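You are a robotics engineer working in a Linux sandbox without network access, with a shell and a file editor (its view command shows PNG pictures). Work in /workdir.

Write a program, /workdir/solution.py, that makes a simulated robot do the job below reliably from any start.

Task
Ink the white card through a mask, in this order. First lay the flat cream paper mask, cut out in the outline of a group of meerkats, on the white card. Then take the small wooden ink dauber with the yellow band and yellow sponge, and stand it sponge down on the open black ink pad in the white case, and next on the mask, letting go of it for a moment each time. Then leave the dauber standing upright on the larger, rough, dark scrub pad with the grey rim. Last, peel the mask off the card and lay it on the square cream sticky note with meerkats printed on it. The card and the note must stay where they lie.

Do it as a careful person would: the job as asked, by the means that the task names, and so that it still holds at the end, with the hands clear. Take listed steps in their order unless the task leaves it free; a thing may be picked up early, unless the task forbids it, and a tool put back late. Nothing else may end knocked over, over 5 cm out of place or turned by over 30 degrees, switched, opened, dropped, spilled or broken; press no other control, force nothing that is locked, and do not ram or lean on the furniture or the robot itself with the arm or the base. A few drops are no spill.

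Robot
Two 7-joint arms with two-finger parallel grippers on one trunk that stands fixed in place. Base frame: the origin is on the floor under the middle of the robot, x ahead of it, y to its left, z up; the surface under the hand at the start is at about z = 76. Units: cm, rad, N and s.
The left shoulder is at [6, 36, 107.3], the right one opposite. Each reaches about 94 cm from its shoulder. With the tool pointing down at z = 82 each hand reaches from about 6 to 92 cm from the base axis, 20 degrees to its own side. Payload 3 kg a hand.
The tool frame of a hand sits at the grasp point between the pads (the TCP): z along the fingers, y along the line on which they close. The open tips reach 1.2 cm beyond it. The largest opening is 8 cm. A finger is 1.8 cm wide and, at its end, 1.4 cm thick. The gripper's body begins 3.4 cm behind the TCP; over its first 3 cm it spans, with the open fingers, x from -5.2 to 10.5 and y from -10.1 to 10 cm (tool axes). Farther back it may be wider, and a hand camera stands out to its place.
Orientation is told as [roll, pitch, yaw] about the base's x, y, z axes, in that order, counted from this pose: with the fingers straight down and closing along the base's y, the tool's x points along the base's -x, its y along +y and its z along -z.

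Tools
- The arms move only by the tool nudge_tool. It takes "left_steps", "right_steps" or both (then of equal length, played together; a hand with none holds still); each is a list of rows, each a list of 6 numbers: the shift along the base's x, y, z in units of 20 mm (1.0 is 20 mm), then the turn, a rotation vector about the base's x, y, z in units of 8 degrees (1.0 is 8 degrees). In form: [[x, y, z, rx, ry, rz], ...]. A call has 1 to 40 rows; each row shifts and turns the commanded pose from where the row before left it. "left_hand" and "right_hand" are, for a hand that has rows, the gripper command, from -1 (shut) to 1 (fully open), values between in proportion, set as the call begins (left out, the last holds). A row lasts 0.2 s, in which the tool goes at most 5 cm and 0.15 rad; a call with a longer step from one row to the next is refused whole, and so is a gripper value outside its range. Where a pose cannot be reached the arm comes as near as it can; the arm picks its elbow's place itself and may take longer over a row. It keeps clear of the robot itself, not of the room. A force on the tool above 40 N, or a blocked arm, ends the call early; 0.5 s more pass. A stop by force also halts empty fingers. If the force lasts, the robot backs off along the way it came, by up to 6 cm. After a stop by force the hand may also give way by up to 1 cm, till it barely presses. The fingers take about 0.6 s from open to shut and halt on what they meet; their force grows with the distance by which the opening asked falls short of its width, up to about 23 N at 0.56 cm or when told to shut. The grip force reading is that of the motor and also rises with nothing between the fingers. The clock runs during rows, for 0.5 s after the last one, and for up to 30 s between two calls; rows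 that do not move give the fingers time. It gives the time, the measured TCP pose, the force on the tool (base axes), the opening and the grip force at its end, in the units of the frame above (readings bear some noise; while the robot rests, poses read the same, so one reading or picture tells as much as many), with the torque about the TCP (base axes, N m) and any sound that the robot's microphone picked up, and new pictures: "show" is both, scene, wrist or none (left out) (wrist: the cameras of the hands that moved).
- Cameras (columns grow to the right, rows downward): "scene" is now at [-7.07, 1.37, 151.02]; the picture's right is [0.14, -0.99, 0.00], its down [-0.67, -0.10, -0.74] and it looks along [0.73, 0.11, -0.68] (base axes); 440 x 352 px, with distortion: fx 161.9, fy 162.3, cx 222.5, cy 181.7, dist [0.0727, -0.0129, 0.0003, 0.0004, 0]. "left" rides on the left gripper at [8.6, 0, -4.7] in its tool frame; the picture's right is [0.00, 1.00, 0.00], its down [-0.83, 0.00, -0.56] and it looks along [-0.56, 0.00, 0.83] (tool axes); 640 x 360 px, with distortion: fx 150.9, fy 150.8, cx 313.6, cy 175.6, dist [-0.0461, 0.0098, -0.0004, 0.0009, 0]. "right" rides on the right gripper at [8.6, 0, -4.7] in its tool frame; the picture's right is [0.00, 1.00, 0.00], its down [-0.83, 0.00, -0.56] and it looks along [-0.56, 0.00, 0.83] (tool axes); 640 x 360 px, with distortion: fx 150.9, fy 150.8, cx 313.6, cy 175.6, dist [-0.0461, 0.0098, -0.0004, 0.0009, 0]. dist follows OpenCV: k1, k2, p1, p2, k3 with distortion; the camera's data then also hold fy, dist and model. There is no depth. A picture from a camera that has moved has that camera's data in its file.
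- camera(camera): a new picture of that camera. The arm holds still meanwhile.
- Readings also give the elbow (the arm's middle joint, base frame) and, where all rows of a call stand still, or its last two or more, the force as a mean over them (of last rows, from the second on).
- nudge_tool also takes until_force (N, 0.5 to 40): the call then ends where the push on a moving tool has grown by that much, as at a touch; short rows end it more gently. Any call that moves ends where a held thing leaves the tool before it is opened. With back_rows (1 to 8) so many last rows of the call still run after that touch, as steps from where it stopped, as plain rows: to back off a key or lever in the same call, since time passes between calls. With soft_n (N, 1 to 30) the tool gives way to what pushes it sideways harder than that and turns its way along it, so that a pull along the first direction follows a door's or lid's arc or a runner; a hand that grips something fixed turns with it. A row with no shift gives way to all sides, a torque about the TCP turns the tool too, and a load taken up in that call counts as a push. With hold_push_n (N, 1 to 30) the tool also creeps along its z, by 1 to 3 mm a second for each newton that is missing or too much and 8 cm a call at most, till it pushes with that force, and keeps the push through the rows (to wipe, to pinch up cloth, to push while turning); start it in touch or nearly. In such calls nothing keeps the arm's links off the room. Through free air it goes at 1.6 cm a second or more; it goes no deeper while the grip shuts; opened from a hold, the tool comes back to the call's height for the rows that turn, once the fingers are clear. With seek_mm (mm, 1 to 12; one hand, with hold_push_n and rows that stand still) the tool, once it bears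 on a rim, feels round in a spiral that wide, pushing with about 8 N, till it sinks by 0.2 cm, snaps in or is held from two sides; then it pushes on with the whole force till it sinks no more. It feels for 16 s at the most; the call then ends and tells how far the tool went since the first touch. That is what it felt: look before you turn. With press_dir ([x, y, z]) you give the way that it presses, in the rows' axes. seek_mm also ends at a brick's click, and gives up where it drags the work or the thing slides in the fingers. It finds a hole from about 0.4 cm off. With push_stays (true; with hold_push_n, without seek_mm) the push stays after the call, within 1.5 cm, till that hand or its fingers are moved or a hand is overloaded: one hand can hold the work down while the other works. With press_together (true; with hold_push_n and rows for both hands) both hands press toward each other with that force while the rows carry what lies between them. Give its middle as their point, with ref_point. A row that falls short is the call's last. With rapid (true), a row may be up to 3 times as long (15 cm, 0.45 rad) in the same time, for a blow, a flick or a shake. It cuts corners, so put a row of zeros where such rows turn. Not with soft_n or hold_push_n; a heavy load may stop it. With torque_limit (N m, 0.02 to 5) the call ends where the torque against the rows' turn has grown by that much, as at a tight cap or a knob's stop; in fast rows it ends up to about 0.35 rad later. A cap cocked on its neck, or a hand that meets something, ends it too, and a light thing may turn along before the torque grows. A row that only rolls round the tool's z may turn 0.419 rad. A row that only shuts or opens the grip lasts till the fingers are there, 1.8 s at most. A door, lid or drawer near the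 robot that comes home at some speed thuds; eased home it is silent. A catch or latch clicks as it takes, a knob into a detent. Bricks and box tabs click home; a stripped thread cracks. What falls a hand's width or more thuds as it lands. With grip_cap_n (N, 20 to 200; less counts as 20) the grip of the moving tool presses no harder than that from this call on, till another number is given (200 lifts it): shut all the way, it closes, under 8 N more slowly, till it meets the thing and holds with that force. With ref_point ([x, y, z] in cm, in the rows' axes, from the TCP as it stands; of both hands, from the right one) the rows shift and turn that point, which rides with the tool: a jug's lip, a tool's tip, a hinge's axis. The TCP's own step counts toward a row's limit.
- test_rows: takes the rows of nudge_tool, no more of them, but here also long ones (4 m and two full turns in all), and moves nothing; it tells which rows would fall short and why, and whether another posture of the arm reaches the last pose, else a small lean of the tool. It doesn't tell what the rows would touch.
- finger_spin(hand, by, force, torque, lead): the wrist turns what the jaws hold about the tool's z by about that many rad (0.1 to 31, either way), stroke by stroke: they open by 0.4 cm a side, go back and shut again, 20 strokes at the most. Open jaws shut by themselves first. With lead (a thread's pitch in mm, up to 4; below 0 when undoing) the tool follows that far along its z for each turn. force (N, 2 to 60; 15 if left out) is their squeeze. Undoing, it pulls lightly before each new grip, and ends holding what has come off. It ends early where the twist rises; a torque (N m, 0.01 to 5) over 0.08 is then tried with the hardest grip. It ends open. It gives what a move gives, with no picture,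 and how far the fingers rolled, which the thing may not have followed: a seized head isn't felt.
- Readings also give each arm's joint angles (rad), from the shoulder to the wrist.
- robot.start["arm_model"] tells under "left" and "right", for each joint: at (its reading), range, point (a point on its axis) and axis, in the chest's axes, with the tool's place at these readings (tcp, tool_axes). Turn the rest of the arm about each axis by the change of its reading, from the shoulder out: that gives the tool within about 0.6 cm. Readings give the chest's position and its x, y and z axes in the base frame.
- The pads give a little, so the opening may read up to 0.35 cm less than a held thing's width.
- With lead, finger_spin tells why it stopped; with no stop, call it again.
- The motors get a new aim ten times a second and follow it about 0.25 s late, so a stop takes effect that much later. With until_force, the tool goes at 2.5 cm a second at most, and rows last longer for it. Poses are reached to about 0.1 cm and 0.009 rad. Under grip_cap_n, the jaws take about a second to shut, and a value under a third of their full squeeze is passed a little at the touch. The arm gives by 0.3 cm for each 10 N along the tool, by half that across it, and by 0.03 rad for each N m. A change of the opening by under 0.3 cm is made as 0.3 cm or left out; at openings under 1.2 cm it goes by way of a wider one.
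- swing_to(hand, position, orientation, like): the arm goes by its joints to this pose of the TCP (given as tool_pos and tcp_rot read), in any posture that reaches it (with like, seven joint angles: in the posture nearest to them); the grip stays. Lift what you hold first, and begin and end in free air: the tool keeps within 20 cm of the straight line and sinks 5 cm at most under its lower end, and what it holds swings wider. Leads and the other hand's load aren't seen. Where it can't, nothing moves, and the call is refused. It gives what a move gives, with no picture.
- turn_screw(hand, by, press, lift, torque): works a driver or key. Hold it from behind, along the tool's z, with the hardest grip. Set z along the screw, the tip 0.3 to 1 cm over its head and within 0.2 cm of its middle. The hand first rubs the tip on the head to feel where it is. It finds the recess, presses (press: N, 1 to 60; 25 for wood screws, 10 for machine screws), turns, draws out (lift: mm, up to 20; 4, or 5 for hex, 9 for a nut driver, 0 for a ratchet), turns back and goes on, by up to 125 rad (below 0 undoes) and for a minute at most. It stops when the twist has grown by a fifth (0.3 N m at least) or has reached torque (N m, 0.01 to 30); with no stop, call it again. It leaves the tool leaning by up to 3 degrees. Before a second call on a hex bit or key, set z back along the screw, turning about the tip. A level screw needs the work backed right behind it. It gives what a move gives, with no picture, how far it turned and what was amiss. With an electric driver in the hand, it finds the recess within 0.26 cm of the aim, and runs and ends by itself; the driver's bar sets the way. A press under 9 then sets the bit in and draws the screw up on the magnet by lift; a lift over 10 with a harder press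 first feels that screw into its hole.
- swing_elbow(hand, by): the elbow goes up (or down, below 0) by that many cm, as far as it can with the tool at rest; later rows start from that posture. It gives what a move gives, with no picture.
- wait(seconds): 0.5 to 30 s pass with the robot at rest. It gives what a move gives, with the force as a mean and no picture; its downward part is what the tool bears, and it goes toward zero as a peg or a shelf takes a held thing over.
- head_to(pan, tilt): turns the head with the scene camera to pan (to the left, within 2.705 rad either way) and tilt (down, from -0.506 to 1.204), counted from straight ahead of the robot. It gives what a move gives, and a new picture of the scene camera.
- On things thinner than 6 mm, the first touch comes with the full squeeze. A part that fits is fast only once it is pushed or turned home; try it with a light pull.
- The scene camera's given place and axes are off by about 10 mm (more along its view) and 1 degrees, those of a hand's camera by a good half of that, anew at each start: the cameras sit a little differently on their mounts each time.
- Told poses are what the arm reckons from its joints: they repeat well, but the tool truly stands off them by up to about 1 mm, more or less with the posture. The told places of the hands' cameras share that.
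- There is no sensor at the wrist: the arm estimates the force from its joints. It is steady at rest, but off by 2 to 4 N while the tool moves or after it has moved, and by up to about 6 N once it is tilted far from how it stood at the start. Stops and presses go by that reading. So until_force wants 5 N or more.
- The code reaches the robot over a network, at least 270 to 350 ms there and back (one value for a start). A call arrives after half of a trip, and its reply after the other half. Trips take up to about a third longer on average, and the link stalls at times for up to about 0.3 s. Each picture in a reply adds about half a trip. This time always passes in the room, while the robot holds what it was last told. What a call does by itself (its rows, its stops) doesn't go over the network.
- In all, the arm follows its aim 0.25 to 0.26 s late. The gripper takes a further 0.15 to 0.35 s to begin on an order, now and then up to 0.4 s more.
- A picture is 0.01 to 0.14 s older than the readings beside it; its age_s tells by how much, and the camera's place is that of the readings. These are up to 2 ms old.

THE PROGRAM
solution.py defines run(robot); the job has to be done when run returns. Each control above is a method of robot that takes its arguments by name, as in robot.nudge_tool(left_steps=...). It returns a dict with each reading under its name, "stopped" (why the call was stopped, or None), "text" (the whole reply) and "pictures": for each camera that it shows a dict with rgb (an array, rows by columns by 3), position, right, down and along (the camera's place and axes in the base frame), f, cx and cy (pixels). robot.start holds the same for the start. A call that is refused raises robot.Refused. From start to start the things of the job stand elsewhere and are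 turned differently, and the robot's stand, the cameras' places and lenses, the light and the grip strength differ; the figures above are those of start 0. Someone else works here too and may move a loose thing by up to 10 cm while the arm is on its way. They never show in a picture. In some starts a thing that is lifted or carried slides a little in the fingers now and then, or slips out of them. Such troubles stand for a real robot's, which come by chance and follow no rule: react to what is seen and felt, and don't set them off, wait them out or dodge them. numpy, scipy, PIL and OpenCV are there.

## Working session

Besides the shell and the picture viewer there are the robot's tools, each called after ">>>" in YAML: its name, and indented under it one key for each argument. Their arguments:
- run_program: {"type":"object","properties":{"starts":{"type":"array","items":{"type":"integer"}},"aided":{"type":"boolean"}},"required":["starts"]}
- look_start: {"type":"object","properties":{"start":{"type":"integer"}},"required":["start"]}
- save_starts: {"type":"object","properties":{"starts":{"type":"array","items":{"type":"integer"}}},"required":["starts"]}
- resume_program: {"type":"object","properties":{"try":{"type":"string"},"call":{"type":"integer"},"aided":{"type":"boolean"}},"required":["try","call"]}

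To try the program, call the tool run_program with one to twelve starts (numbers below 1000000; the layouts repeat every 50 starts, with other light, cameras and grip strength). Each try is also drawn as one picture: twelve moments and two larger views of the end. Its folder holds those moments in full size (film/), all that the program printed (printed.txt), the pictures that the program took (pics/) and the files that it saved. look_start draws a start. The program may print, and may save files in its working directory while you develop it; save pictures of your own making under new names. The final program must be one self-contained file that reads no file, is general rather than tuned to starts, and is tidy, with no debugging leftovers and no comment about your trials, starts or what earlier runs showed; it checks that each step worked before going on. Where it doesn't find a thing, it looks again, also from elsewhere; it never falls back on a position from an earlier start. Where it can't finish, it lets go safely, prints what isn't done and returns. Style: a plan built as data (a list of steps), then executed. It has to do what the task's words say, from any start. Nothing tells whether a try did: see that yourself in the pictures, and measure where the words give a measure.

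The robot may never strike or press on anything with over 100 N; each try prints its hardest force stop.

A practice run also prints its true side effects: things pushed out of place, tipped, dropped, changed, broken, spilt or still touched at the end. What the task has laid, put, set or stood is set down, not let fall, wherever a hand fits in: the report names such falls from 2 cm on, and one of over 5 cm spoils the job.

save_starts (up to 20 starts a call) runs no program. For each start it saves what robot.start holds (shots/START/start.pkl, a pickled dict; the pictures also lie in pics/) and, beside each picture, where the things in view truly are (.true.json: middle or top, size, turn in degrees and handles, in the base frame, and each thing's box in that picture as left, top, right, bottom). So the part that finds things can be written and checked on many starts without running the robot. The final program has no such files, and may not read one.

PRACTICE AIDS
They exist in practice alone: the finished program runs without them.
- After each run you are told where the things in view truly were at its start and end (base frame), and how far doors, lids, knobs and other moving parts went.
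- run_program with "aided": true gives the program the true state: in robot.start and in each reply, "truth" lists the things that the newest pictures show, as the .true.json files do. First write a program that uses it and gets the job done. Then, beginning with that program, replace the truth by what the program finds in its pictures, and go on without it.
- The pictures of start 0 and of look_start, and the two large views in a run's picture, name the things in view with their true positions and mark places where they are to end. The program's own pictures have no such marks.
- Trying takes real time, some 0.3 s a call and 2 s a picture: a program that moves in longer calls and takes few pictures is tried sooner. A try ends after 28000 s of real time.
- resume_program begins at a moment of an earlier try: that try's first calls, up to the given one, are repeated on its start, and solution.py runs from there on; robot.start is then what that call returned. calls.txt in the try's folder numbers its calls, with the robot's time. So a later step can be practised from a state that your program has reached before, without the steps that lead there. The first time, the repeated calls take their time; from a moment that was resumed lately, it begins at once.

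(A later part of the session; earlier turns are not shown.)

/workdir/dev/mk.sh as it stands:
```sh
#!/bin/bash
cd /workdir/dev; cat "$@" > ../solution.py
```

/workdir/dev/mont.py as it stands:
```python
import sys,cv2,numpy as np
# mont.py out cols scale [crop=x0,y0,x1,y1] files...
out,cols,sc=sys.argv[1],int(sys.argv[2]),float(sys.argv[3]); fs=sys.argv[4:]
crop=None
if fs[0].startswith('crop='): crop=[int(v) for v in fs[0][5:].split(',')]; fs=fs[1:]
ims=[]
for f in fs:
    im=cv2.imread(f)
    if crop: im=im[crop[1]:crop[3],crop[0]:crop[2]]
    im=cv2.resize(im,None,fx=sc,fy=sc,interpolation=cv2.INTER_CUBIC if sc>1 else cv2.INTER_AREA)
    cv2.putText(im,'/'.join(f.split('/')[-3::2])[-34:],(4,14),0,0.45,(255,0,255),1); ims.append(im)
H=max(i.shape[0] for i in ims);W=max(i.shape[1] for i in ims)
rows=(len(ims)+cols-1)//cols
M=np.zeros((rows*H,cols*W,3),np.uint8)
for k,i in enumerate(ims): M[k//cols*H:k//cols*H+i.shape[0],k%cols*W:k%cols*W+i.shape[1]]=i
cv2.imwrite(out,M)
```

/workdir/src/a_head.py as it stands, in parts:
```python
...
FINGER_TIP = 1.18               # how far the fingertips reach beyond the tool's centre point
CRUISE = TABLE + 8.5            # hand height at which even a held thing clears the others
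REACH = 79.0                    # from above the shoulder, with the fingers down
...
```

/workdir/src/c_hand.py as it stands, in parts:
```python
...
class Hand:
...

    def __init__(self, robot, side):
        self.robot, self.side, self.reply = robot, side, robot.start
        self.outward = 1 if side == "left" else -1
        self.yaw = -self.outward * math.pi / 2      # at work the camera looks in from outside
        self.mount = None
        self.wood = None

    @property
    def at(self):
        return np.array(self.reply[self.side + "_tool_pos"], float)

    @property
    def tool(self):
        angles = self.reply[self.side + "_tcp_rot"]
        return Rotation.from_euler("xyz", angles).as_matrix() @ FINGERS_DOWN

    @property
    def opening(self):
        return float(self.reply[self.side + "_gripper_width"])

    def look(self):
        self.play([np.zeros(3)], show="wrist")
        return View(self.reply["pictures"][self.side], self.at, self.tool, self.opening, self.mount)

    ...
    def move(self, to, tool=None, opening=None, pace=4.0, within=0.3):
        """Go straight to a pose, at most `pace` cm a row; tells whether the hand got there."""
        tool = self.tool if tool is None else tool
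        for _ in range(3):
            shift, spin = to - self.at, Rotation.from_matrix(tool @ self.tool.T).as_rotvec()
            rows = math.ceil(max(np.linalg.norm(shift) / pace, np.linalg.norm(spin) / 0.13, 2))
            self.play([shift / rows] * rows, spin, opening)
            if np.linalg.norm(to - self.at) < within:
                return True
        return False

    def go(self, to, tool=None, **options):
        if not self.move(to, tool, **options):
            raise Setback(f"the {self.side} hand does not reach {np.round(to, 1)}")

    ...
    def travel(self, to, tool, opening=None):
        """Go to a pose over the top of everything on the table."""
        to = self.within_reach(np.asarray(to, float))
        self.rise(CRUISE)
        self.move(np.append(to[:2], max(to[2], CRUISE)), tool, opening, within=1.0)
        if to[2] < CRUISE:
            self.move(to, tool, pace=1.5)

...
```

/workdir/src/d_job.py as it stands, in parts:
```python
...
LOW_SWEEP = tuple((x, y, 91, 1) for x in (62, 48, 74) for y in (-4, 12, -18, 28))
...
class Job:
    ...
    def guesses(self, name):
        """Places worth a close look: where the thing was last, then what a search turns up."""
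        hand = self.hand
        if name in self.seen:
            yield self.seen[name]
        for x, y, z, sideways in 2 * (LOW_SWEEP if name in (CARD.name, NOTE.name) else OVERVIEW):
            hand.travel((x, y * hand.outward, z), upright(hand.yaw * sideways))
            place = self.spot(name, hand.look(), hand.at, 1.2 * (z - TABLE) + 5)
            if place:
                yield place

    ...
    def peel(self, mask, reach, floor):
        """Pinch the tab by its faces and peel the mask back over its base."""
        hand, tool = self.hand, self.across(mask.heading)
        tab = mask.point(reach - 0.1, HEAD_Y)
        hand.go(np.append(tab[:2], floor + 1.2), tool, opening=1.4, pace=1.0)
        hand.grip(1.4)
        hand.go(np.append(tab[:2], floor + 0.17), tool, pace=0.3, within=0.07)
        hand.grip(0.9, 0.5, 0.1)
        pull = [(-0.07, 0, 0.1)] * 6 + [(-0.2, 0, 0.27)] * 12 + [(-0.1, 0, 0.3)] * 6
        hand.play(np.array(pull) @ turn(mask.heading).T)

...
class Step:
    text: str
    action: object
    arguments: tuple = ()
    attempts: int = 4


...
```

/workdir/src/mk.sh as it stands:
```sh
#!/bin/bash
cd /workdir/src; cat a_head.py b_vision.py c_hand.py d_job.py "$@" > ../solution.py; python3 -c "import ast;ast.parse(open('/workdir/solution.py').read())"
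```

View /workdir/pics/m.png

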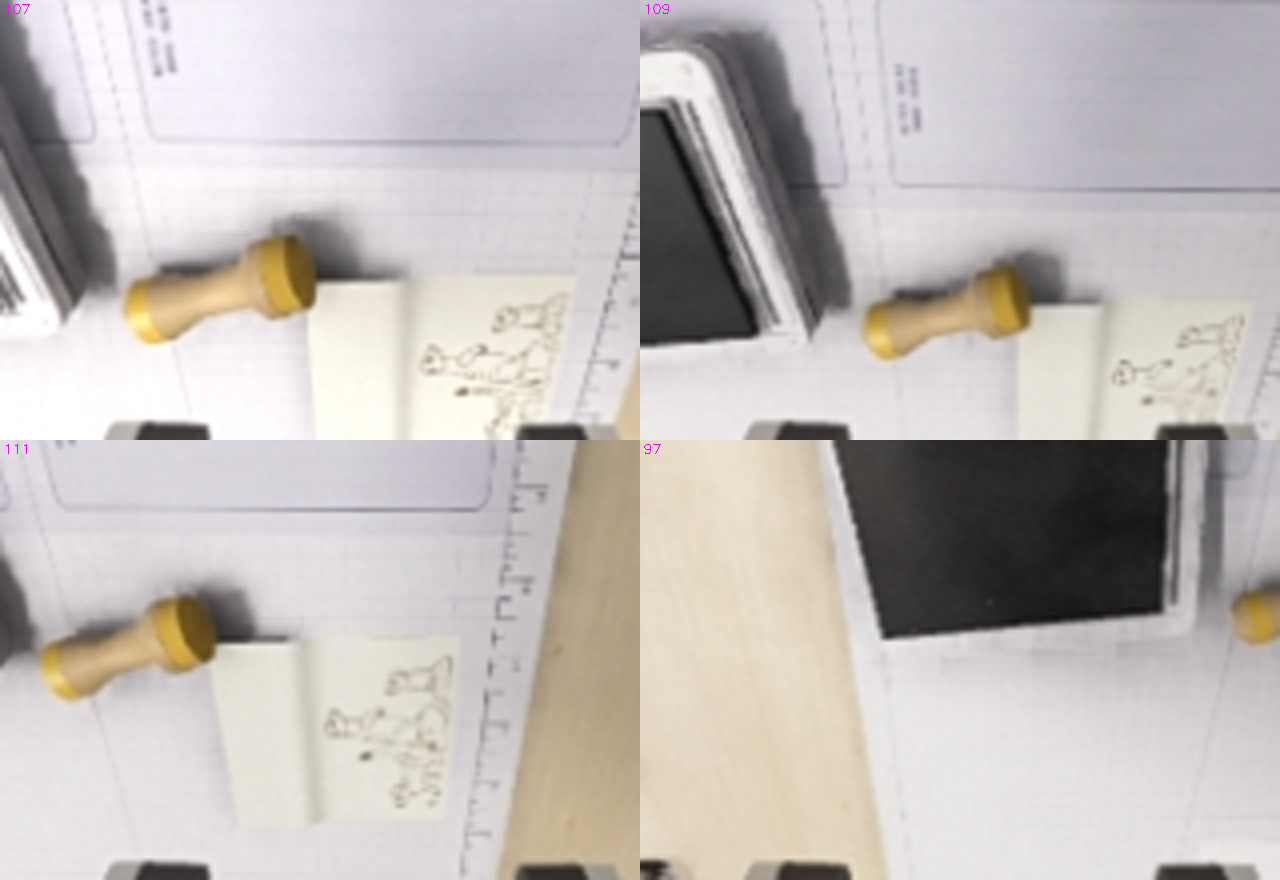

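```bash
cd /workdir/src; python3 - <<'E'
import re
s=open('c_hand.py').read()
s=s.replace('''        for _ in range(3):
            shift, spin = to - self.at, Rotation.from_matrix(tool @ self.tool.T).as_rotvec()
''','''        for share in (1.0, 0.7, 0.7):
            shift = share * (to - self.at)
            spin = share * Rotation.from_matrix(tool @ self.tool.T).as_rotvec()
''')
s=s.replace('''        self.move(np.append(to[:2], max(to[2], CRUISE)), tool, opening, within=1.0)
''','''        pace = 2.5 if self.holding else 4.0
        self.move(np.append(to[:2], max(to[2], CRUISE)), tool, opening, pace, within=1.0)
''')
s=s.replace('''    def look(self):''','''    @property
    def holding(self):
        return self.reply[self.side + "_gripper_force"] > 10

    def look(self):''')
open('c_hand.py','w').write(s)
s=open('d_job.py').read()
s=s.replace("hand.go(np.append(tab[:2], floor + 0.17), tool, pace=0.3, within=0.07)","hand.move(np.append(tab[:2], floor + 0.17), tool, pace=0.3, within=0.09)")
s=s.replace("attempts: int = 4","attempts: int = 2")
s=s.replace("in 2 * (LOW_SWEEP","in 1 * (LOW_SWEEP")
open('d_job.py','w').write(s)
E
sed -i 's/^CRUISE = TABLE + 8.5 /CRUISE = TABLE + 8.2 /' a_head.py; ./mk.sh z_dev.py
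```

```text
(no output)
```

>>> run_program:
  starts: [0,2,5,33,14,22]
  aided: true

```text
start 0: the program ran to its end; ended at 496 s after 243 calls; force stops 0; side effects: card was pushed out of place; picture: runs/030_start0/film.png
truly, at the start (base frame, cm): flat meerkat mask middle [51.4, -10.0, 76.0], its own corners [[50.0, -6.6, 76.0], [50.0, -13.4, 76.0], [53.9, -11.2, 76.0], [54.1, -10.1, 76.0]], 100% lying open; white stamped card middle [65.9, -4.5, 76.3], its own corners [[60.8, 1.9, 76.3], [60.8, -10.8, 76.3], [71.0, -10.8, 76.3], [71.0, 1.9, 76.3]], 100% lying open; yellow ink dauber middle [63.8, -45.7, 78.5], turned -142.0 degrees; black ink pad middle [79.3, -26.2, 77.7], turned -84.0 degrees; stamp scrub pad middle [36.5, 32.1, 76.7], turned 49.0 degrees; stamped sticky note middle [63.8, -19.3, 76.5], its own corners [[60.0, -15.5, 76.3], [60.0, -23.1, 76.3], [67.6, -23.1, 76.8], [67.5, -15.5, 76.8]], 100% lying open; cream card middle [61.5, -56.0, 76.0], its own corners [[57.5, -51.0, 76.0], [58.1, -61.4, 76.0], [65.5, -61.1, 76.0], [64.9, -50.6, 76.0]], 100% lying open; ink pad lid middle [79.3, -26.2, 76.7], turned -84.0 degrees; lid of the red ink pad middle [74.7, -55.0, 77.7], turned to -0.0 degrees (shut 0.0, open 170.0); meerkat stamp middle [79.1, -0.6, 78.3], turned -87.0 degrees; grid paper pad middle [71.7, -12.1, 76.1], turned -90.0 degrees; red ink pad middle [75.0, -55.0, 76.7], turned -90.0 degrees; large acrylic block middle [79.8, -1.1, 77.1], turned -86.0 degrees; blue card middle [61.0, -70.0, 76.0], its own corners [[57.7, -64.5, 76.0], [56.9, -75.0, 76.0], [64.3, -75.5, 76.0], [65.0, -65.0, 76.0]], 100% lying open; blue cap middle [81.0, 33.0, 77.6], turned -90.0 degrees; blue ink cube middle [81.0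, 33.0, 76.8], turned -90.0 degrees
truly, at the end (base frame, cm): flat meerkat mask middle [72.4, -27.3, 77.9], its own corners [[71.2, -23.8, 77.6], [70.9, -30.6, 77.4], [74.4, -28.6, 78.5], [74.4, -27.5, 78.7]], 100% lying open; white stamped card middle [72.3, -27.2, 77.8], its own corners [[67.9, -20.4, 76.7], [66.8, -33.0, 76.3], [76.6, -34.0, 78.8], [77.7, -21.3, 79.5]], 100% lying open; yellow ink dauber middle [36.5, 32.2, 79.9], turned -141.0 degrees; black ink pad middle [79.3, -26.2, 77.7], turned -84.0 degrees; stamp scrub pad middle [36.5, 32.1, 76.7], turned 49.0 degrees; stamped sticky note middle [63.8, -19.3, 76.5], its own corners [[60.0, -15.5, 76.3], [60.0, -23.1, 76.3], [67.6, -23.1, 76.8], [67.5, -15.5, 76.8]], 100% lying open; disc magnet middle [61.3, 53.6, 77.4], turned -90.0 degrees; disc magnet middle [64.0, 53.6, 77.4], turned -90.0 degrees; cream card middle [61.5, -56.0, 76.0], its own corners [[57.5, -51.0, 76.0], [58.1, -61.4, 76.0], [65.5, -61.1, 76.0], [64.9, -50.6, 76.0]], 100% lying open; stamping press middle [70.5, 60.0, 77.3], turned -90.0 degrees; lid of the red ink pad middle [74.7, -55.0, 77.7], turned to -0.0 degrees (shut 0.0, open 170.0); red cap middle [79.0, 40.0, 77.6], turned -90.0 degrees
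truly, parts that move: lid of the red ink pad turns from 0 (shut) to 170 (open) degrees: -0 at the start, -0 to -0 on the way, -0 at the end; lid of the blue ink pad turns from 0 (shut) to 170 (open) degrees: -0 at the start, -0 to -0 on the way, -0 at the end; lever of the embossing press turns from -16 (shut) to 0 (open) degrees: -16 at the start, -16 to -16 on the way, -16 at the end
lay the mask on the sticky note: the sticky note is not to be seen
lay the mask on the sticky note: the mask is not where it was seen
Not done: lay the mask on the sticky note

start 2: the program ran to its end; ended at 495 s after 239 calls; force stops 0; side effects: card was pushed out of place; picture: runs/030_start2/film.png
truly, at the start (base frame, cm): flat meerkat mask middle [56.4, -5.0, 76.0], its own corners [[55.0, -1.6, 76.0], [55.0, -8.4, 76.0], [58.9, -6.2, 76.0], [59.1, -5.1, 76.0]], 100% lying open; white stamped card middle [70.9, 0.6, 76.3], its own corners [[65.8, 6.9, 76.3], [65.8, -5.8, 76.3], [76.0, -5.8, 76.3], [76.0, 6.9, 76.3]], 100% lying open; yellow ink dauber middle [59.1, -16.9, 78.5], turned -63.0 degrees; black ink pad middle [84.3, -21.2, 77.7], turned -84.0 degrees; stamp scrub pad middle [44.5, 29.2, 76.7], turned 24.0 degrees; stamped sticky note middle [68.8, -14.3, 76.5], its own corners [[65.0, -10.5, 76.3], [65.0, -18.1, 76.3], [72.6, -18.0, 76.8], [72.5, -10.4, 76.8]], 100% lying open; cream card middle [66.5, -51.0, 76.0], its own corners [[62.5, -46.0, 76.0], [63.1, -56.4, 76.0], [70.5, -56.0, 76.0], [69.9, -45.6, 76.0]], 100% lying open; meerkat stamp middle [84.1, 4.4, 78.3], turned -87.0 degrees; blue cap middle [86.0, 38.0, 77.6], turned -90.0 degrees; large acrylic block middle [84.8, 3.9, 77.1], turned -86.0 degrees; blue ink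 cube middle [86.0, 38.0, 76.8], turned -90.0 degrees; lid of the red ink pad middle [79.7, -50.0, 77.7], turned to -0.0 degrees (shut 0.0, open 170.0); red cap middle [84.0, 45.0, 77.6], turned -90.0 degrees; red ink pad middle [80.0, -50.0, 76.7], turned -90.0 degrees; red ink cube middle [84.0, 45.0, 76.8], turned -90.0 degrees; ink pad lid middle [84.3, -21.2, 76.7], turned -84.0 degrees
truly, at the end (base frame, cm): flat meerkat mask middle [73.1, -28.0, 76.4], its own corners [[72.0, -24.5, 76.4], [71.5, -31.3, 76.3], [75.1, -29.3, 76.7], [75.2, -28.2, 76.7]], 100% lying open; white stamped card middle [72.8, -27.9, 76.3], its own corners [[68.5, -21.0, 76.3], [67.1, -33.6, 76.3], [77.2, -34.7, 76.3], [78.6, -22.1, 76.3]], 100% lying open; yellow ink dauber middle [44.4, 29.3, 79.9], turned -63.0 degrees; black ink pad middle [84.4, -21.1, 77.7], turned -84.0 degrees; stamp scrub pad middle [44.5, 29.2, 76.7], turned 24.0 degrees; stamped sticky note middle [68.8, -14.3, 76.5], its own corners [[65.0, -10.5, 76.3], [65.1, -18.1, 76.3], [72.6, -18.0, 76.8], [72.5, -10.4, 76.8]], 100% lying open; cream card middle [66.5, -51.0, 76.0], its own corners [[62.5, -46.0, 76.0], [63.1, -56.4, 76.0], [70.5, -56.0, 76.0], [69.9, -45.6, 76.0]], 100% lying open; disc magnet middle [66.3, 58.6, 77.4], turned -90.0 degrees; disc magnet middle [69.0, 58.6, 77.4], turned -90.0 degrees; blue card middle [66.0, -65.0, 76.0], its own corners [[62.7, -59.5, 76.0], [61.9, -70.0, 76.0], [69.3, -70.5, 76.0], [70.1, -60.0, 76.0]], 100% lying open
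truly, parts that move: lid of the red ink pad turns from 0 (shut) to 170 (open) degrees: -0 at the start, -0 to -0 on the way, -0 at the end; lid of the blue ink pad turns from 0 (shut) to 170 (open) degrees: -0 at the start, -0 to -0 on the way, -0 at the end
lay the mask on the sticky note: the sticky note is not to be seen
lay the mask on the sticky note: the sticky note is not to be seen
Not done: lay the mask on the sticky note

start 5: the program ran to its end; ended at 344 s after 175 calls; force stops 0; side effects: none; picture: runs/030_start5/film.png
truly, at the start (base frame, cm): flat meerkat mask middle [46.4, -5.0, 76.0], its own corners [[45.0, -1.6, 76.0], [45.0, -8.4, 76.0], [48.9, -6.2, 76.0], [49.1, -5.1, 76.0]], 100% lying open; white stamped card middle [60.9, 0.6, 76.3], its own corners [[55.8, 6.9, 76.3], [55.8, -5.8, 76.3], [66.0, -5.8, 76.3], [66.0, 6.9, 76.3]], 100% lying open; yellow ink dauber middle [50.5, -23.4, 78.5], turned 106.0 degrees; black ink pad middle [74.3, -21.2, 77.7], turned -84.0 degrees; stamp scrub pad middle [59.7, 24.1, 76.7], turned -19.0 degrees; stamped sticky note middle [58.8, -14.3, 76.5], its own corners [[55.0, -10.5, 76.3], [55.0, -18.1, 76.3], [62.6, -18.0, 76.8], [62.5, -10.4, 76.8]], 100% lying open; blue cap middle [76.0, 38.0, 77.6], turned -90.0 degrees; blue ink cube middle [76.0, 38.0, 76.8], turned -90.0 degrees; meerkat stamp middle [74.1, 4.4, 78.3], turned -87.0 degrees; red cap middle [74.0, 45.0, 77.6], turned -90.0 degrees; large acrylic block middle [74.8, 3.9, 77.1], turned -86.0 degrees; red ink cube middle [74.0, 45.0, 76.8], turned -90.0 degrees; ink pad lid middle [74.3, -21.2, 76.7], turned -84.0 degrees; grid paper pad middle [66.7, -7.1, 76.1], turned -90.0 degrees; small acrylic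 block middle [92.0, 15.0, 76.8], turned -95.0 degrees; cream card middle [56.5, -51.0, 76.0], its own corners [[52.5, -46.0, 76.0], [53.1, -56.4, 76.0], [60.5, -56.0, 76.0], [59.9, -45.6, 76.0]], 100% lying open
truly, at the end (base frame, cm): flat meerkat mask middle [58.1, -14.4, 76.4], its own corners [[56.8, -11.0, 76.3], [56.8, -17.8, 76.3], [59.7, -15.6, 77.1], [59.8, -14.5, 77.0]], 100% lying open; white stamped card middle [60.6, 0.5, 76.3], its own corners [[55.4, 6.8, 76.3], [55.6, -5.9, 76.3], [65.8, -5.8, 76.3], [65.6, 6.9, 76.3]], 100% lying open; yellow ink dauber middle [59.8, 24.2, 79.9], turned 106.0 degrees; black ink pad middle [74.4, -21.1, 77.7], turned -84.0 degrees; stamp scrub pad middle [59.7, 24.1, 76.7], turned -19.0 degrees; stamped sticky note middle [58.8, -14.3, 76.5], its own corners [[55.0, -10.5, 76.3], [55.0, -18.1, 76.3], [62.6, -18.0, 76.8], [62.5, -10.4, 76.8]], 100% lying open; cream card middle [56.5, -51.0, 76.0], its own corners [[52.5, -46.0, 76.0], [53.1, -56.4, 76.0], [60.5, -56.0, 76.0], [59.9, -45.6, 76.0]], 100% lying open; disc magnet middle [59.0, 58.6, 77.4], turned -90.0 degrees; lid of the red ink pad middle [69.7, -50.0, 77.7], turned to -0.0 degrees (shut 0.0, open 170.0); blue card middle [56.0, -65.0, 76.0], its own corners [[52.7, -59.5, 76.0], [51.9, -70.0, 76.0], [59.3, -70.5, 76.0], [60.1, -60.0, 76.0]], 100% lying open; red ink pad middle [70.0, -50.0, 76.7], turned -90.0 degrees; red cap middle [74.0, 45.0, 77.6], turned -90.0 degrees; red ink cube middle [74.0, 45.0, 76.8], turned -90.0 degrees; blue cap middle [76.0, 38.0, 77.6], turned -90.0 degrees; blue ink cube middle [76.0, 38.0, 76.8], turned -90.0 degrees; stamping press middle [65.5, 65.0, 77.3], turned -90.0 degrees
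truly, parts that move: lid of the red ink pad turns from 0 (shut) to 170 (open) degrees: -0 at the start, -0 to -0 on the way, -0 at the end

start 33: the program ran to its end; ended at 112 s after 56 calls; force stops 0; side effects: yellow dauber tipped; picture: runs/030_start33/film.png
truly, at the start (base frame, cm): flat meerkat mask middle [46.4, -15.0, 76.0], its own corners [[45.0, -11.6, 76.0], [45.0, -18.4, 76.0], [48.9, -16.2, 76.0], [49.1, -15.1, 76.0]], 100% lying open; white stamped card middle [60.9, -9.4, 76.3], its own corners [[55.8, -3.1, 76.3], [55.8, -15.8, 76.3], [66.0, -15.8, 76.3], [66.0, -3.1, 76.3]], 100% lying open; yellow ink dauber middle [41.0, -13.4, 78.5], turned -47.0 degrees; black ink pad middle [74.3, -31.2, 77.7], turned -84.0 degrees; stamp scrub pad middle [29.9, 23.4, 76.7], turned -11.0 degrees; stamped sticky note middle [58.8, -24.3, 76.5], its own corners [[55.0, -20.5, 76.3], [55.0, -28.1, 76.3], [62.6, -28.0, 76.8], [62.5, -20.4, 76.8]], 100% lying open; blue cap middle [76.0, 28.0, 77.6], turned -90.0 degrees; blue ink cube middle [76.0, 28.0, 76.8], turned -90.0 degrees; meerkat stamp middle [74.1, -5.6, 78.3], turned -87.0 degrees; large acrylic block middle [74.8, -6.1, 77.1], turned -86.0 degrees; red cap middle [74.0, 35.0, 77.6], turned -90.0 degrees; red ink cube middle [74.0, 35.0, 76.8], turned -90.0 degrees; small acrylic block middle [92.0, 5.0, 76.8], turned -95.0 degrees; grid paper pad middle [66.7, -17.1, 76.1], turned -90.0 degrees; ink pad lid middle [74.3, -31.2, 76.7], turned -84.0 degrees; lever of the embossing press middle [94.8, 32.0, 80.3], turned to -16.0 degrees (shut -16.0, open 0.0)
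truly, at the end (base frame, cm): flat meerkat mask middle [46.4, -15.0, 76.0], its own corners [[45.0, -11.6, 76.0], [45.0, -18.4, 76.0], [48.9, -16.2, 76.0], [49.1, -15.1, 76.0]], 100% lying open; white stamped card middle [60.9, -9.4, 76.3], its own corners [[55.8, -3.1, 76.3], [55.8, -15.8, 76.3], [66.0, -15.8, 76.3], [66.0, -3.1, 76.3]], 100% lying open; yellow ink dauber middle [46.9, -32.2, 77.0], turned -60.0 degrees; black ink pad middle [74.3, -31.2, 77.7], turned -84.0 degrees; stamp scrub pad middle [29.9, 23.4, 76.7], turned -11.0 degrees; stamped sticky note middle [58.8, -24.3, 76.5], its own corners [[55.0, -20.5, 76.3], [55.0, -28.1, 76.3], [62.6, -28.0, 76.8], [62.5, -20.4, 76.8]], 100% lying open; disc magnet middle [56.3, 48.6, 77.4], turned -90.0 degrees; disc magnet middle [59.0, 48.6, 77.4], turned -90.0 degrees; cream card middle [56.5, -61.0, 76.0], its own corners [[52.5, -56.0, 76.0], [53.1, -66.4, 76.0], [60.5, -66.0, 76.0], [59.9, -55.6, 76.0]], 100% lying open; stamping press middle [65.5, 55.0, 77.3], turned -90.0 degrees; red cap middle [74.0, 35.0, 77.6], turned -90.0 degrees; red ink cube middle [74.0, 35.0, 76.8], turned -90.0 degrees; grid paper pad middle [66.7, -17.1, 76.1], turned -90.0 degrees; balloon stamp middle [76.1, 55.0, 87.3], turned -90.0 degrees; ink pad lid middle [74.3, -31.2, 76.7], turned -84.0 degrees; lid of the stamping press middle [76.9, 55.0, 87.6], turned to 112.0 degrees (shut 0.0, open 112.0)
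truly, parts that move: lever of the embossing press turns from -16 (shut) to 0 (open) degrees: -16 at the start, -16 to -16 on the way, -16 at the end; lid of the stamping press turns from 0 (shut) to 112 (open) degrees: 112 at the start, 112 to 112 on the way, 112 at the end; lid of the red ink pad turns from 0 (shut) to 170 (open) degrees: -0 at the start, -0 to -0 on the way, -0 at the end
make room round the mask: the right hand was stopped: stopped in row 1 (right hand): the held thing left the tool; the commanded pose is now the measured one
make room round the mask: the dauber is not to be seen
Not done: make room round the mask; lay the mask on the card; stand the dauber on the ink pad; stand the dauber on the mask; leave the dauber on the scrub pad; lay the mask on the sticky note

start 14: the program ran to its end; ended at 315 s after 158 calls; force stops 0; side effects: yellow dauber tipped; picture: runs/030_start14/film.png
truly, at the start (base frame, cm): flat meerkat mask middle [41.4, 5.0, 76.0], its own corners [[40.0, 8.4, 76.0], [40.0, 1.6, 76.0], [43.9, 3.8, 76.0], [44.1, 4.9, 76.0]], 100% lying open; white stamped card middle [55.9, 10.6, 76.3], its own corners [[50.8, 16.9, 76.3], [50.8, 4.2, 76.3], [61.0, 4.2, 76.3], [61.0, 16.9, 76.3]], 100% lying open; yellow ink dauber middle [23.6, -10.3, 78.5], turned 51.0 degrees; black ink pad middle [69.3, -11.2, 77.7], turned -84.0 degrees; stamp scrub pad middle [50.9, 36.5, 76.7], turned 31.0 degrees; stamped sticky note middle [53.8, -4.3, 76.5], its own corners [[50.0, -0.5, 76.3], [50.0, -8.1, 76.3], [57.6, -8.0, 76.8], [57.5, -0.4, 76.8]], 100% lying open; meerkat stamp middle [69.1, 14.4, 78.3], turned -87.0 degrees; large acrylic block middle [69.8, 13.9, 77.1], turned -86.0 degrees; blue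 cap middle [71.0, 48.0, 77.6], turned -90.0 degrees; blue ink cube middle [71.0, 48.0, 76.8], turned -90.0 degrees; grid paper pad middle [61.7, 2.9, 76.1], turned -90.0 degrees; small acrylic block middle [87.0, 25.0, 76.8], turned -95.0 degrees; red cap middle [69.0, 55.0, 77.6], turned -90.0 degrees; ink pad lid middle [69.3, -11.2, 76.7], turned -84.0 degrees; red ink cube middle [69.0, 55.0, 76.8], turned -90.0 degrees; long acrylic block middle [88.0, 11.0, 76.8], turned -87.0 degrees
truly, at the end (base frame, cm): flat meerkat mask middle [56.3, 10.5, 76.4], its own corners [[55.0, 13.9, 76.4], [55.0, 7.2, 76.4], [58.0, 9.3, 76.8], [58.0, 10.4, 76.8]], 100% lying open; white stamped card middle [56.2, 10.7, 76.3], its own corners [[51.2, 17.1, 76.3], [51.0, 4.4, 76.3], [61.2, 4.2, 76.3], [61.3, 16.9, 76.3]], 100% lying open; yellow ink dauber middle [58.3, 26.6, 77.0], turned 89.0 degrees; black ink pad middle [69.4, -11.1, 77.7], turned -84.0 degrees; stamp scrub pad middle [50.9, 36.5, 76.7], turned 31.0 degrees; stamped sticky note middle [53.8, -4.3, 76.5], its own corners [[50.0, -0.5, 76.3], [50.1, -8.1, 76.3], [57.6, -8.0, 76.8], [57.5, -0.4, 76.8]], 100% lying open; cream card middle [51.5, -41.0, 76.0], its own corners [[47.5, -36.0, 76.0], [48.1, -46.4, 76.0], [55.5, -46.0, 76.0], [54.9, -35.6, 76.0]], 100% lying open; blue card middle [51.0, -55.0, 76.0], its own corners [[47.7, -49.5, 76.0], [46.9, -60.0, 76.0], [54.3, -60.5, 76.0], [55.1, -50.0, 76.0]], 100% lying open; lid of the red ink pad middle [64.7, -40.0, 77.7], turned to -0.0 degrees (shut 0.0, open 170.0); red ink pad middle [65.0, -40.0, 76.7], turned -90.0 degrees; lid of the blue ink pad middle [64.7, -55.0, 77.7], turned to -0.0 degrees (shut 0.0, open 170.0); blue ink pad middle [65.0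, -55.0, 76.7], turned -90.0 degrees; blue cap middle [71.0, 48.0, 77.6], turned -90.0 degrees; blue ink cube middle [71.0, 48.0, 76.8], turned -90.0 degrees; red cap middle [69.0, 55.0, 77.6], turned -90.0 degrees; red ink cube middle [69.0, 55.0, 76.8], turned -90.0 degrees
truly, parts that move: lid of the red ink pad turns from 0 (shut) to 170 (open) degrees: -0 at the start, -0 to -0 on the way, -0 at the end; lid of the blue ink pad turns from 0 (shut) to 170 (open) degrees: -0 at the start, -0 to -0 on the way, -0 at the end
leave the dauber on the scrub pad: the left hand was stopped: stopped in row 9 (left hand): the held thing left the tool; the commanded pose is now the measured one
leave the dauber on the scrub pad: the dauber is not to be seen
Not done: leave the dauber on the scrub pad; lay the mask on the sticky note

start 22: the program ran to its end; ended at 482 s after 235 calls; force stops 0; side effects: card was pushed out of place; picture: runs/030_start22/film.png
truly, at the start (base frame, cm): flat meerkat mask middle [41.4, -5.0, 76.0], its own corners [[40.0, -1.6, 76.0], [40.0, -8.4, 76.0], [43.9, -6.2, 76.0], [44.1, -5.1, 76.0]], 100% lying open; white stamped card middle [55.9, 0.6, 76.3], its own corners [[50.8, 6.9, 76.3], [50.8, -5.8, 76.3], [61.0, -5.8, 76.3], [61.0, 6.9, 76.3]], 100% lying open; yellow ink dauber middle [39.0, -39.5, 78.5], turned 119.0 degrees; black ink pad middle [69.3, -21.2, 77.7], turned -84.0 degrees; stamp scrub pad middle [33.6, 15.5, 76.7], turned 69.0 degrees; stamped sticky note middle [53.8, -14.3, 76.5], its own corners [[50.0, -10.5, 76.3], [50.0, -18.1, 76.3], [57.6, -18.0, 76.8], [57.5, -10.4, 76.8]], 100% lying open; meerkat stamp middle [69.1, 4.4, 78.3], turned -87.0 degrees; grid paper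 pad middle [61.7, -7.1, 76.1], turned -90.0 degrees; large acrylic block middle [69.8, 3.9, 77.1], turned -86.0 degrees; cream card middle [51.5, -51.0, 76.0], its own corners [[47.5, -46.0, 76.0], [48.1, -56.4, 76.0], [55.5, -56.0, 76.0], [54.9, -45.6, 76.0]], 100% lying open; lid of the red ink pad middle [64.7, -50.0, 77.7], turned to -0.0 degrees (shut 0.0, open 170.0); red ink pad middle [65.0, -50.0, 76.7], turned -90.0 degrees; blue card middle [51.0, -65.0, 76.0], its own corners [[47.7, -59.5, 76.0], [46.9, -70.0, 76.0], [54.3, -70.5, 76.0], [55.1, -60.0, 76.0]], 100% lying open; ink pad lid middle [69.3, -21.2, 76.7], turned -84.0 degrees; lid of the blue ink pad middle [64.7, -65.0, 77.7], turned to -0.0 degrees (shut 0.0, open 170.0); blue ink pad middle [65.0, -65.0, 76.7], turned -90.0 degrees
truly, at the end (base frame, cm): flat meerkat mask middle [72.1, -28.1, 77.7], its own corners [[71.2, -24.6, 78.6], [70.3, -31.1, 76.9], [74.2, -29.6, 77.5], [74.4, -28.5, 77.9]], 100% lying open; white stamped card middle [72.1, -28.1, 77.6], its own corners [[67.4, -21.7, 79.4], [66.6, -33.9, 76.2], [76.7, -34.6, 76.0], [77.5, -22.3, 79.0]], 100% lying open; yellow ink dauber middle [33.4, 15.9, 79.9], turned 117.0 degrees; black ink pad middle [69.3, -21.1, 77.7], turned -84.0 degrees; stamp scrub pad middle [33.6, 15.5, 76.7], turned 69.0 degrees; stamped sticky note middle [53.8, -14.3, 76.5], its own corners [[50.0, -10.5, 76.3], [50.0, -18.1, 76.3], [57.6, -18.0, 76.8], [57.5, -10.4, 76.8]], 100% lying open; cream card middle [51.5, -51.0, 76.0], its own corners [[47.5, -46.0, 76.0], [48.1, -56.4, 76.0], [55.5, -56.0, 76.0], [54.9, -45.6, 76.0]], 100% lying open; lid of the red ink pad middle [64.7, -50.0, 77.7], turned to -0.0 degrees (shut 0.0, open 170.0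); red ink pad middle [65.0, -50.0, 76.7], turned -90.0 degrees; red cap middle [69.0, 45.0, 77.6], turned -90.0 degrees; blue card middle [51.0, -65.0, 76.0], its own corners [[47.7, -59.5, 76.0], [46.9, -70.0, 76.0], [54.3, -70.5, 76.0], [55.1, -60.0, 76.0]], 100% lying open; red ink cube middle [69.0, 45.0, 76.8], turned -90.0 degrees; blue cap middle [71.0, 38.0, 77.6], turned -90.0 degrees; blue ink cube middle [71.0, 38.0, 76.8], turned -90.0 degrees; ink pad lid middle [69.3, -21.2, 76.7], turned -84.0 degrees; stamping press middle [60.5, 65.0, 77.3], turned -90.0 degrees
truly, parts that move: lid of the red ink pad turns from 0 (shut) to 170 (open) degrees: -0 at the start, -0 to -0 on the way, -0 at the end; lid of the blue ink pad turns from 0 (shut) to 170 (open) degrees: -0 at the start, -0 to -0 on the way, -0 at the end; lever of the embossing press turns from -16 (shut) to 0 (open) degrees: -16 at the start, -16 to -16 on the way, -16 at the end; lid of the stamping press turns from 0 (shut) to 112 (open) degrees: 112 at the start, 112 to 112 on the way, 112 at the end
lay the mask on the sticky note: the sticky note is not to be seen
lay the mask on the sticky note: the mask is not where it was seen
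Not done: lay the mask on the sticky note
```

```bash
cd /workdir; for s in 33 14; do echo "### $s"; grep -B7 -A1 -m1 'held thing' runs/030_start$s/log.txt | cut -c1-120; done; echo; echo '### 0'; sed -n '/== .* stand the dauber on the ink/,$p' runs/030_start0/log.txt | cut -c1-125 | sed -n 1,150p | grep -v 'r1 \|l1 '
```

```text
### 33
#22 spot dauber [41.05,-13.45,76.00] 0.0 s0.94 T[41.0,-13.4,78.5] tilt 0
  .23 t48 r2 [41.06,-13.45,83.06] [-0.003,0.002,1.571] F[-0,-1,1] w4.99 g0  
  .24 t50 r5 [41.09,-13.39,79.97] [-0.005,0.002,1.571] F[0,-1,0] w4.99 g0  
  .25 t52 r4 [41.07,-13.42,79.96] [-0.003,0.002,1.571] F[0,-1,-0] w2.60 g0  
  .26 t54 r4 [41.07,-13.42,79.96] [-0.003,0.002,1.571] F[1,-1,-0] w1.78 g22  
  .27 t55 r3 [41.03,-13.41,84.23] [-0.003,0.002,1.571] F[0,0,-2] w1.78 g21  
  .28 t58 r9 [43.41,-34.11,84.19] [0.005,-0.002,1.572] F[1,1,0] w1.78 g22  
  .29 t59 r2 [43.42,-34.13,83.81] [0.005,-0.002,1.572] F[0,1,-0] w0.00 g17 STOP stopped in row 1 (right hand): the held 
!! make room round the mask: the right hand was stopped: stopped in row 1 (right hand): the held thing left the tool; th
### 14
  .118 t238 l1 [56.23,10.67,84.85] [0.005,0.002,-1.573] F[1,-1,-2] w4.00 g0  
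#118 spot dauber [56.35,10.43,76.33] 0.0 s0.89 T[56.3,10.4,78.9] tilt 0
  .119 t239 l2 [56.38,10.52,83.36] [-0.005,0.000,-1.571] F[2,2,-2] w5.00 g0  
  .120 t241 l5 [56.32,10.38,80.22] [-0.005,0.000,-1.571] F[2,-1,-1] w5.00 g0  
  .121 t243 l4 [56.33,10.38,80.25] [-0.003,0.000,-1.571] F[3,-0,-0] w2.60 g0  
  .122 t245 l4 [56.33,10.38,80.25] [-0.003,0.000,-1.571] F[3,-1,-0] w1.79 g29  
  .123 t246 l3 [56.31,10.32,84.20] [-0.005,0.000,-1.571] F[-0,-1,-2] w1.79 g29  
  .124 t249 l10 [51.76,30.34,88.34] [-0.002,-0.002,-1.573] F[1,0,-1] w0.00 g22 STOP stopped in row 9 (left hand): the he
!! leave the dauber on the scrub pad: the left hand was stopped: stopped in row 9 (left hand): the held thing left the t

### 0
== 58 stand the dauber on the ink pad
  .59 t118 r13 [37.96,-21.97,100.05] [0.000,-0.002,0.000] F[-2,-1,-1] w1.97 g0  
#60 spot ink pad none T[79.3,-26.2,77.7]
  .61 t124 r7 [62.05,-16.05,100.03] [-0.002,0.002,0.002] F[-1,-0,-0] w1.97 g0  
#62 spot ink pad [79.13,-26.06,78.60] 7.0 s0.66 T[79.3,-26.2,77.7]
  .63 t131 r13 [79.17,-23.02,90.18] [0.003,-0.002,1.569] F[-1,-1,-0] w1.97 g0  
#64 spot ink pad [79.78,-26.38,78.60] 7.0 s0.75 T[79.3,-26.2,77.7]
  .65 t134 r7 [63.78,-45.75,84.53] [-0.007,0.003,1.576] F[-2,0,-1] w1.97 g0  
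#66 spot dauber [63.79,-45.75,76.00] 0.0 s0.94 T[63.8,-45.7,78.5] tilt 0
  .67 t137 r2 [63.80,-45.78,82.98] [-0.002,-0.003,1.567] F[-1,-1,-0] w4.97 g0  
  .68 t139 r4 [63.79,-45.70,79.98] [-0.004,-0.003,1.567] F[-1,-1,0] w4.97 g0  
  .69 t141 r4 [63.76,-45.73,79.98] [0.004,-0.001,1.567] F[-1,-1,-0] w2.57 g0  
  .70 t143 r4 [63.76,-45.73,79.98] [0.004,-0.001,1.567] F[-1,-1,-0] w1.81 g23  
  .71 t144 r3 [63.76,-45.75,84.26] [0.004,-0.001,1.566] F[1,-2,-1] w1.81 g23  
  .72 t148 r12 [79.71,-23.44,90.06] [-0.002,-0.001,1.567] F[-0,-1,-1] w1.81 g23  
#73 spot ink pad [79.58,-26.40,78.60] 6.0 s0.76 T[79.3,-26.2,77.7]
  .74 t151 r3 [79.59,-26.37,84.23] [-0.004,-0.003,1.574] F[-0,-1,-1] w1.81 g23  
  .75 t152 r2 [79.70,-26.39,83.81] [0.005,0.005,1.574] F[-1,-1,-1] w1.81 g23  
  .76 t156 r16 [79.68,-26.37,82.57] [0.005,0.005,1.574] F[-1,-1,1] w1.81 g22 STOP stopped in row 14 (right hand): the force o
  .77 t157 r2 [79.67,-26.36,82.65] [0.005,0.005,1.574] F[-1,-1,0] w1.81 g23  
  .78 t159 r4 [79.67,-26.35,82.66] [0.005,0.005,1.574] F[-2,-1,0] w2.59 g0  
  .79 t161 r4 [79.67,-26.35,82.67] [0.005,0.005,1.574] F[-1,-1,-0] w5.00 g0  
  .80 t163 r3 [79.63,-26.43,87.08] [0.005,0.007,1.574] F[-1,-0,-0] w5.00 g0  
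  .81 t164 r2 [79.60,-26.31,87.11] [-0.004,-0.004,1.574] F[-1,-1,-0] w5.00 g0  
#82 spot dauber [79.73,-26.44,78.60] 0.0 s0.92 T[79.7,-26.3,81.1] tilt 0
    T[66.2,-4.5,76.4][64.6,-1.2,76.4,64.9,-7.9,76.4,67.9,-5.7,76.8,67.9,-4.6,76.9]76.9 T[66.0,-4.4,76.3][61.0,1.9,76.3,60.9,-
== 82 stand the dauber on the mask
  .83 t168 r8 [66.19,-1.73,87.80] [0.002,0.000,1.567] F[-1,-2,-1] w5.00 g0  
#84 spot mask [66.18,-4.57,76.33] 2.4 s0.96 T[66.2,-4.5,76.4][
  .85 t172 r8 [79.64,-26.40,87.05] [0.004,-0.004,1.569] F[-0,-0,-0] w5.00 g0  
#86 spot dauber [79.77,-26.41,78.60] 0.0 s0.91 T[79.7,-26.3,81.1] tilt 0
  .87 t176 r2 [79.84,-26.45,85.61] [0.002,0.000,1.576] F[-0,-1,1] w5.00 g0  
  .88 t177 r5 [79.79,-26.34,82.60] [0.002,0.000,1.576] F[1,-1,-0] w5.00 g0  
  .89 t180 r4 [79.80,-26.35,82.61] [0.002,0.000,1.576] F[1,-0,-1] w2.59 g0  
  .90 t181 r4 [79.80,-26.35,82.61] [0.002,0.000,1.576] F[1,-0,-0] w1.81 g23  
  .91 t183 r2 [79.75,-26.39,84.25] [0.002,0.000,1.576] F[-0,-2,-1] w1.81 g23  
  .92 t186 r12 [66.21,-1.65,87.78] [0.000,0.002,1.574] F[-1,-2,-0] w1.81 g23  
#93 spot mask [66.16,-4.60,76.33] 2.3 s0.96 T[66.2,-4.5,76.4][
  .94 t189 r2 [66.14,-4.55,84.33] [-0.002,0.000,1.565] F[-1,-1,0] w1.81 g22  
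  .95 t190 r2 [66.17,-4.55,81.44] [0.000,0.002,1.576] F[-1,-1,-0] w1.81 g23  
  .96 t194 r16 [66.22,-4.52,80.35] [0.000,0.002,1.576] F[-2,-1,0] w1.81 g23 STOP stopped in row 12 (right hand): the force on
  .97 t195 r2 [66.24,-4.55,80.45] [0.000,0.002,1.576] F[-2,-1,-1] w1.81 g22  
  .98 t197 r4 [66.24,-4.55,80.45] [0.000,0.002,1.576] F[-2,-1,-1] w2.59 g0  
  .99 t199 r4 [66.23,-4.55,80.45] [0.000,0.002,1.576] F[-2,-1,-1] w5.00 g0  
  .100 t200 r3 [66.18,-4.61,84.79] [0.000,0.002,1.576] F[-0,-0,-1] w5.00 g0  
  .101 t202 r2 [66.18,-4.51,84.86] [0.000,0.002,1.568] F[-0,-1,-1] w5.00 g0  
#102 spot dauber [66.20,-4.49,76.33] 0.0 s0.88 T[66.2,-4.5,78.9] tilt 0
    T[66.3,-4.5,76.4][64.8,-1.2,76.4,65.1,-7.9,76.4,68.0,-5.6,76.8,68.0,-4.5,76.9]76.9 T[66.1,-4.4,76.3][61.1,1.9,76.3,61.0,-
== 102 leave the dauber on the scrub pad
  .103 t207 r13 [40.02,-38.08,100.05] [0.003,-0.011,0.000] F[-0,-1,-1] w5.00 g0  
  .104 t209 l8 [31.95,12.01,87.98] [0.000,0.000,0.000] F[-1,-1,1] w7.99 g0  
  .105 t211 l4 [31.96,11.94,87.95] [0.000,0.000,0.000] F[1,-2,-0] w7.99 g0  
  .107 t214 l2 [32.03,12.05,87.97] [0.000,0.000,0.000] F[1,-1,1] w5.99 g0  
  .108 t215 l4 [32.03,12.05,87.97] [0.000,0.000,0.000] F[1,-1,1] w5.99 g0  
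  .110 t218 l2 [32.03,12.05,87.97] [0.000,0.000,0.000] F[1,-1,1] w4.00 g0  
  .111 t220 l4 [32.03,12.05,87.97] [0.000,0.000,0.000] F[1,-1,1] w4.00 g0  
#112 calib [8.79,0.14,-4.34,0.01] wood 0.15
  .113 t223 l5 [37.86,21.90,100.10] [-0.004,0.000,-0.002] F[-1,-1,1] w4.00 g0  
#114 spot scrub pad [36.41,31.93,77.40] 48.0 s0.77 T[36.5,32.1,76.7] 
  .115 t231 l13 [36.36,28.95,88.92] [0.001,-0.002,-1.570] F[0,-2,-1] w4.00 g0  
#116 spot scrub pad [36.67,32.22,77.40] 48.0 s0.76 T[36.5,32.1,76.7] 
  .117 t236 l12 [66.34,-4.51,84.89] [0.004,0.002,-1.569] F[0,0,-0] w4.00 g0  
#118 spot dauber [66.19,-4.76,76.33] 0.0 s0.92 T[66.2,-4.5,78.9] tilt 0
  .119 t240 l2 [66.18,-4.79,83.42] [0.004,0.002,-1.569] F[0,-0,-1] w5.00 g0  
  .120 t242 l5 [66.22,-4.70,80.35] [0.002,0.002,-1.569] F[1,-2,1] w5.00 g0  
  .121 t244 l4 [66.23,-4.70,80.35] [-0.005,0.002,-1.569] F[-0,0,-0] w2.59 g0  
  .122 t246 l4 [66.23,-4.70,80.34] [-0.005,0.002,-1.569] F[0,0,-0] w1.81 g23  
  .123 t248 l3 [66.20,-4.70,84.17] [-0.005,0.002,-1.569] F[1,-0,0] w1.81 g23  
  .124 t252 l19 [36.74,29.30,88.89] [0.003,-0.003,-1.571] F[-0,-0,0] w1.81 g23  
#125 spot scrub pad [36.54,32.07,77.40] 48.0 s0.76 T[36.5,32.1,76.7] 
  .126 t256 l3 [36.51,32.09,84.20] [0.003,-0.003,-1.572] F[-1,-0,-1] w1.81 g23  
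  .127 t257 l2 [36.51,32.07,82.63] [0.000,0.006,-1.571] F[1,-0,0] w1.81 g23  
  .128 t260 l16 [36.57,32.08,81.40] [0.000,0.006,-1.571] F[2,-1,0] w1.81 g22 STOP stopped in row 13 (left hand): the force on
  .129 t262 l2 [36.58,32.09,81.51] [0.000,0.006,-1.571] F[2,-1,0] w1.81 g22  
  .130 t263 l4 [36.59,32.08,81.51] [0.000,0.006,-1.571] F[2,-2,0] w2.59 g0  
  .131 t265 l4 [36.59,32.08,81.51] [0.000,0.006,-1.571] F[2,-2,0] w5.00 g0  
  .132 t267 l3 [36.53,32.07,85.91] [0.000,0.006,-1.571] F[-0,-0,0] w5.00 g0  
  .133 t268 l2 [36.54,32.09,85.90] [0.002,-0.003,-1.571] F[0,-0,-1] w5.00 g0  
#134 spot dauber [36.55,32.14,77.40] 0.0 s0.93 T[36.5,32.2,79.9] tilt 0
    T[66.3,-4.5,76.4][64.8,-1.2,76.4,65.1,-7.9,76.4,68.0,-5.6,76.8,68.0,-4.5,76.9]76.9 T[66.1,-4.4,76.3][61.1,1.9,76.3,61.0,-
== 134 lay the mask on the sticky note
  .135 t273 l13 [40.09,38.06,99.91] [-0.003,-0.003,-0.002] F[1,-1,-2] w5.00 g0  
  .136 t277 r13 [61.98,4.03,90.95] [0.000,0.005,1.574] F[0,-1,0] w5.00 g0  
#137 spot sticky note none T[63.8,-19.3,76.5]
  .138 t281 r5 [62.01,-11.94,91.01] [-0.002,0.002,1.574] F[-0,0,-0] w5.00 g0  
#139 spot sticky note [63.93,-19.32,76.33] 1.0 s0.78 T[63.8,-19.3,76.5]
  .140 t284 r2 [63.95,-16.32,87.80] [0.000,-0.005,1.566] F[-0,0,-0] w5.00 g0  
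#141 spot sticky note [63.93,-19.32,76.33] 2.0 s0.77 T[63.8,-19.3,76.5]
  .142 t287 r4 [66.10,-1.60,87.81] [0.004,0.000,1.573] F[0,0,-0] w5.00 g0  
#143 spot mask [66.30,-4.58,76.33] 2.2 s0.94 T[66.3,-4.5,76.4][
  .144 t291 r6 [67.14,-5.03,80.31] [-0.002,0.000,1.608] F[-1,-1,-0] w4.70 g0  
#145 hover [66.29,-4.47,76.33] 2.5 s0.95 reach 1.86 T[66.3,-4.5,76.4][64.8,-1.2,76.4,65.1,-7.9,76.4,68.0,-5.6,76.8,68.0,-4.5,
  .146 t294 r2 [67.98,-4.95,78.69] [0.002,0.000,1.616] F[-1,-1,-1] w1.40 g0  
  .147 t296 r4 [68.00,-4.96,78.73] [0.000,0.000,1.616] F[-1,-1,-1] w1.40 g0  
  .148 t297 r4 [68.11,-4.89,77.77] [0.000,0.000,1.616] F[-0,-1,-0] w1.40 g0  
  .149 t299 r4 [68.11,-4.90,77.77] [0.000,0.000,1.615] F[-0,-1,-0] w1.00 g0  
  .150 t301 r4 [68.11,-4.88,77.78] [0.000,0.000,1.616] F[0,-1,-1] w0.57 g0  
  .151 t303 r4 [68.11,-4.89,77.78] [0.000,0.000,1.616] F[0,-1,-1] w0.11 g23  
  .152 t309 r24 [64.68,-4.96,83.39] [0.000,0.000,1.616] F[-1,-0,-1] w0.11 g23  
#153 took [64.67,-4.95,83.36] w0.11 T[63.9,-4.4,80.5][63.2,-0.9,79.6,62.9,-7.7,79.2,64.7,-5.7,82.4,64.7,-4.6,82.5]82.5
  .154 t312 r2 [64.72,-4.93,84.24] [0.000,0.000,1.615] F[-1,-0,-1] w0.11 g22  
  .155 t314 r5 [63.92,-16.26,87.85] [-0.003,0.002,1.569] F[-0,-1,-0] w0.11 g23  
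#156 spot sticky note none T[63.8,-19.3,76.5]
  .157 t318 r2 [66.92,-16.37,86.29] [0.007,-0.005,1.571] F[-0,-1,-1] w0.11 g23  
#158 spot sticky note none T[63.8,-19.3,76.5]
  .159 t321 r3 [60.85,-17.33,88.32] [-0.005,0.002,1.569] F[0,-0,-0] w0.11 g23  
#160 spot sticky note none T[63.8,-19.3,76.5]
  .161 t324 r4 [68.90,-15.30,89.37] [0.000,0.002,1.571] F[-0,-2,-1] w0.11 g23  
#162 spot sticky note none T[63.8,-19.3,76.5]
  .163 t327 r3 [63.97,-16.28,85.39] [0.004,-0.005,1.571] F[-0,-2,-1] w0.11 g23  
#164 spot sticky note none T[63.8,-19.3,76.5]
  .165 t332 r9 [61.93,3.96,90.97] [-0.002,0.005,1.569] F[-1,-2,-1] w0.11 g23  
#166 spot sticky note none T[63.8,-19.3,76.5]
  .167 t336 r7 [61.95,-12.01,91.03] [0.002,0.000,1.572] F[-0,-1,-1] w0.11 g23  
#168 spot sticky note [63.89,-19.38,76.33] 1.0 s0.79 T[63.8,-19.3,76.5]
  .169 t340 r3 [63.96,-16.42,87.74] [0.000,0.000,1.572] F[0,-1,1] w0.11 g23  
#170 spot sticky note none T[63.8,-19.3,76.5]
  .171 t342 r2 [66.85,-16.36,86.32] [-0.001,0.000,1.573] F[-1,-1,-1] w0.11 g23  
```

```bash
cd /workdir; ls runs/030_start0/film runs/029_start3/film; python3 dev/mont.py pics/m.png 2 1 runs/030_start0/film/07* runs/030_start0/film/08* runs/028_start3/film/10* runs/028_start3/film/11*
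```

```text
runs/029_start3/film:
00_176s.png
01_187s.png
02_187s.png
03_197s.png
04_197s.png
05_209s.png
06_209s.png
07_222s.png
08_222s.png
09_234s.png
10_234s.png
11_240s.png

runs/030_start0/film:
00_0s.png
01_23s.png
02_55s.png
03_78s.png
04_106s.png
05_139s.png
06_165s.png
07_209s.png
08_267s.png
09_332s.png
10_413s.png
11_496s.png
```

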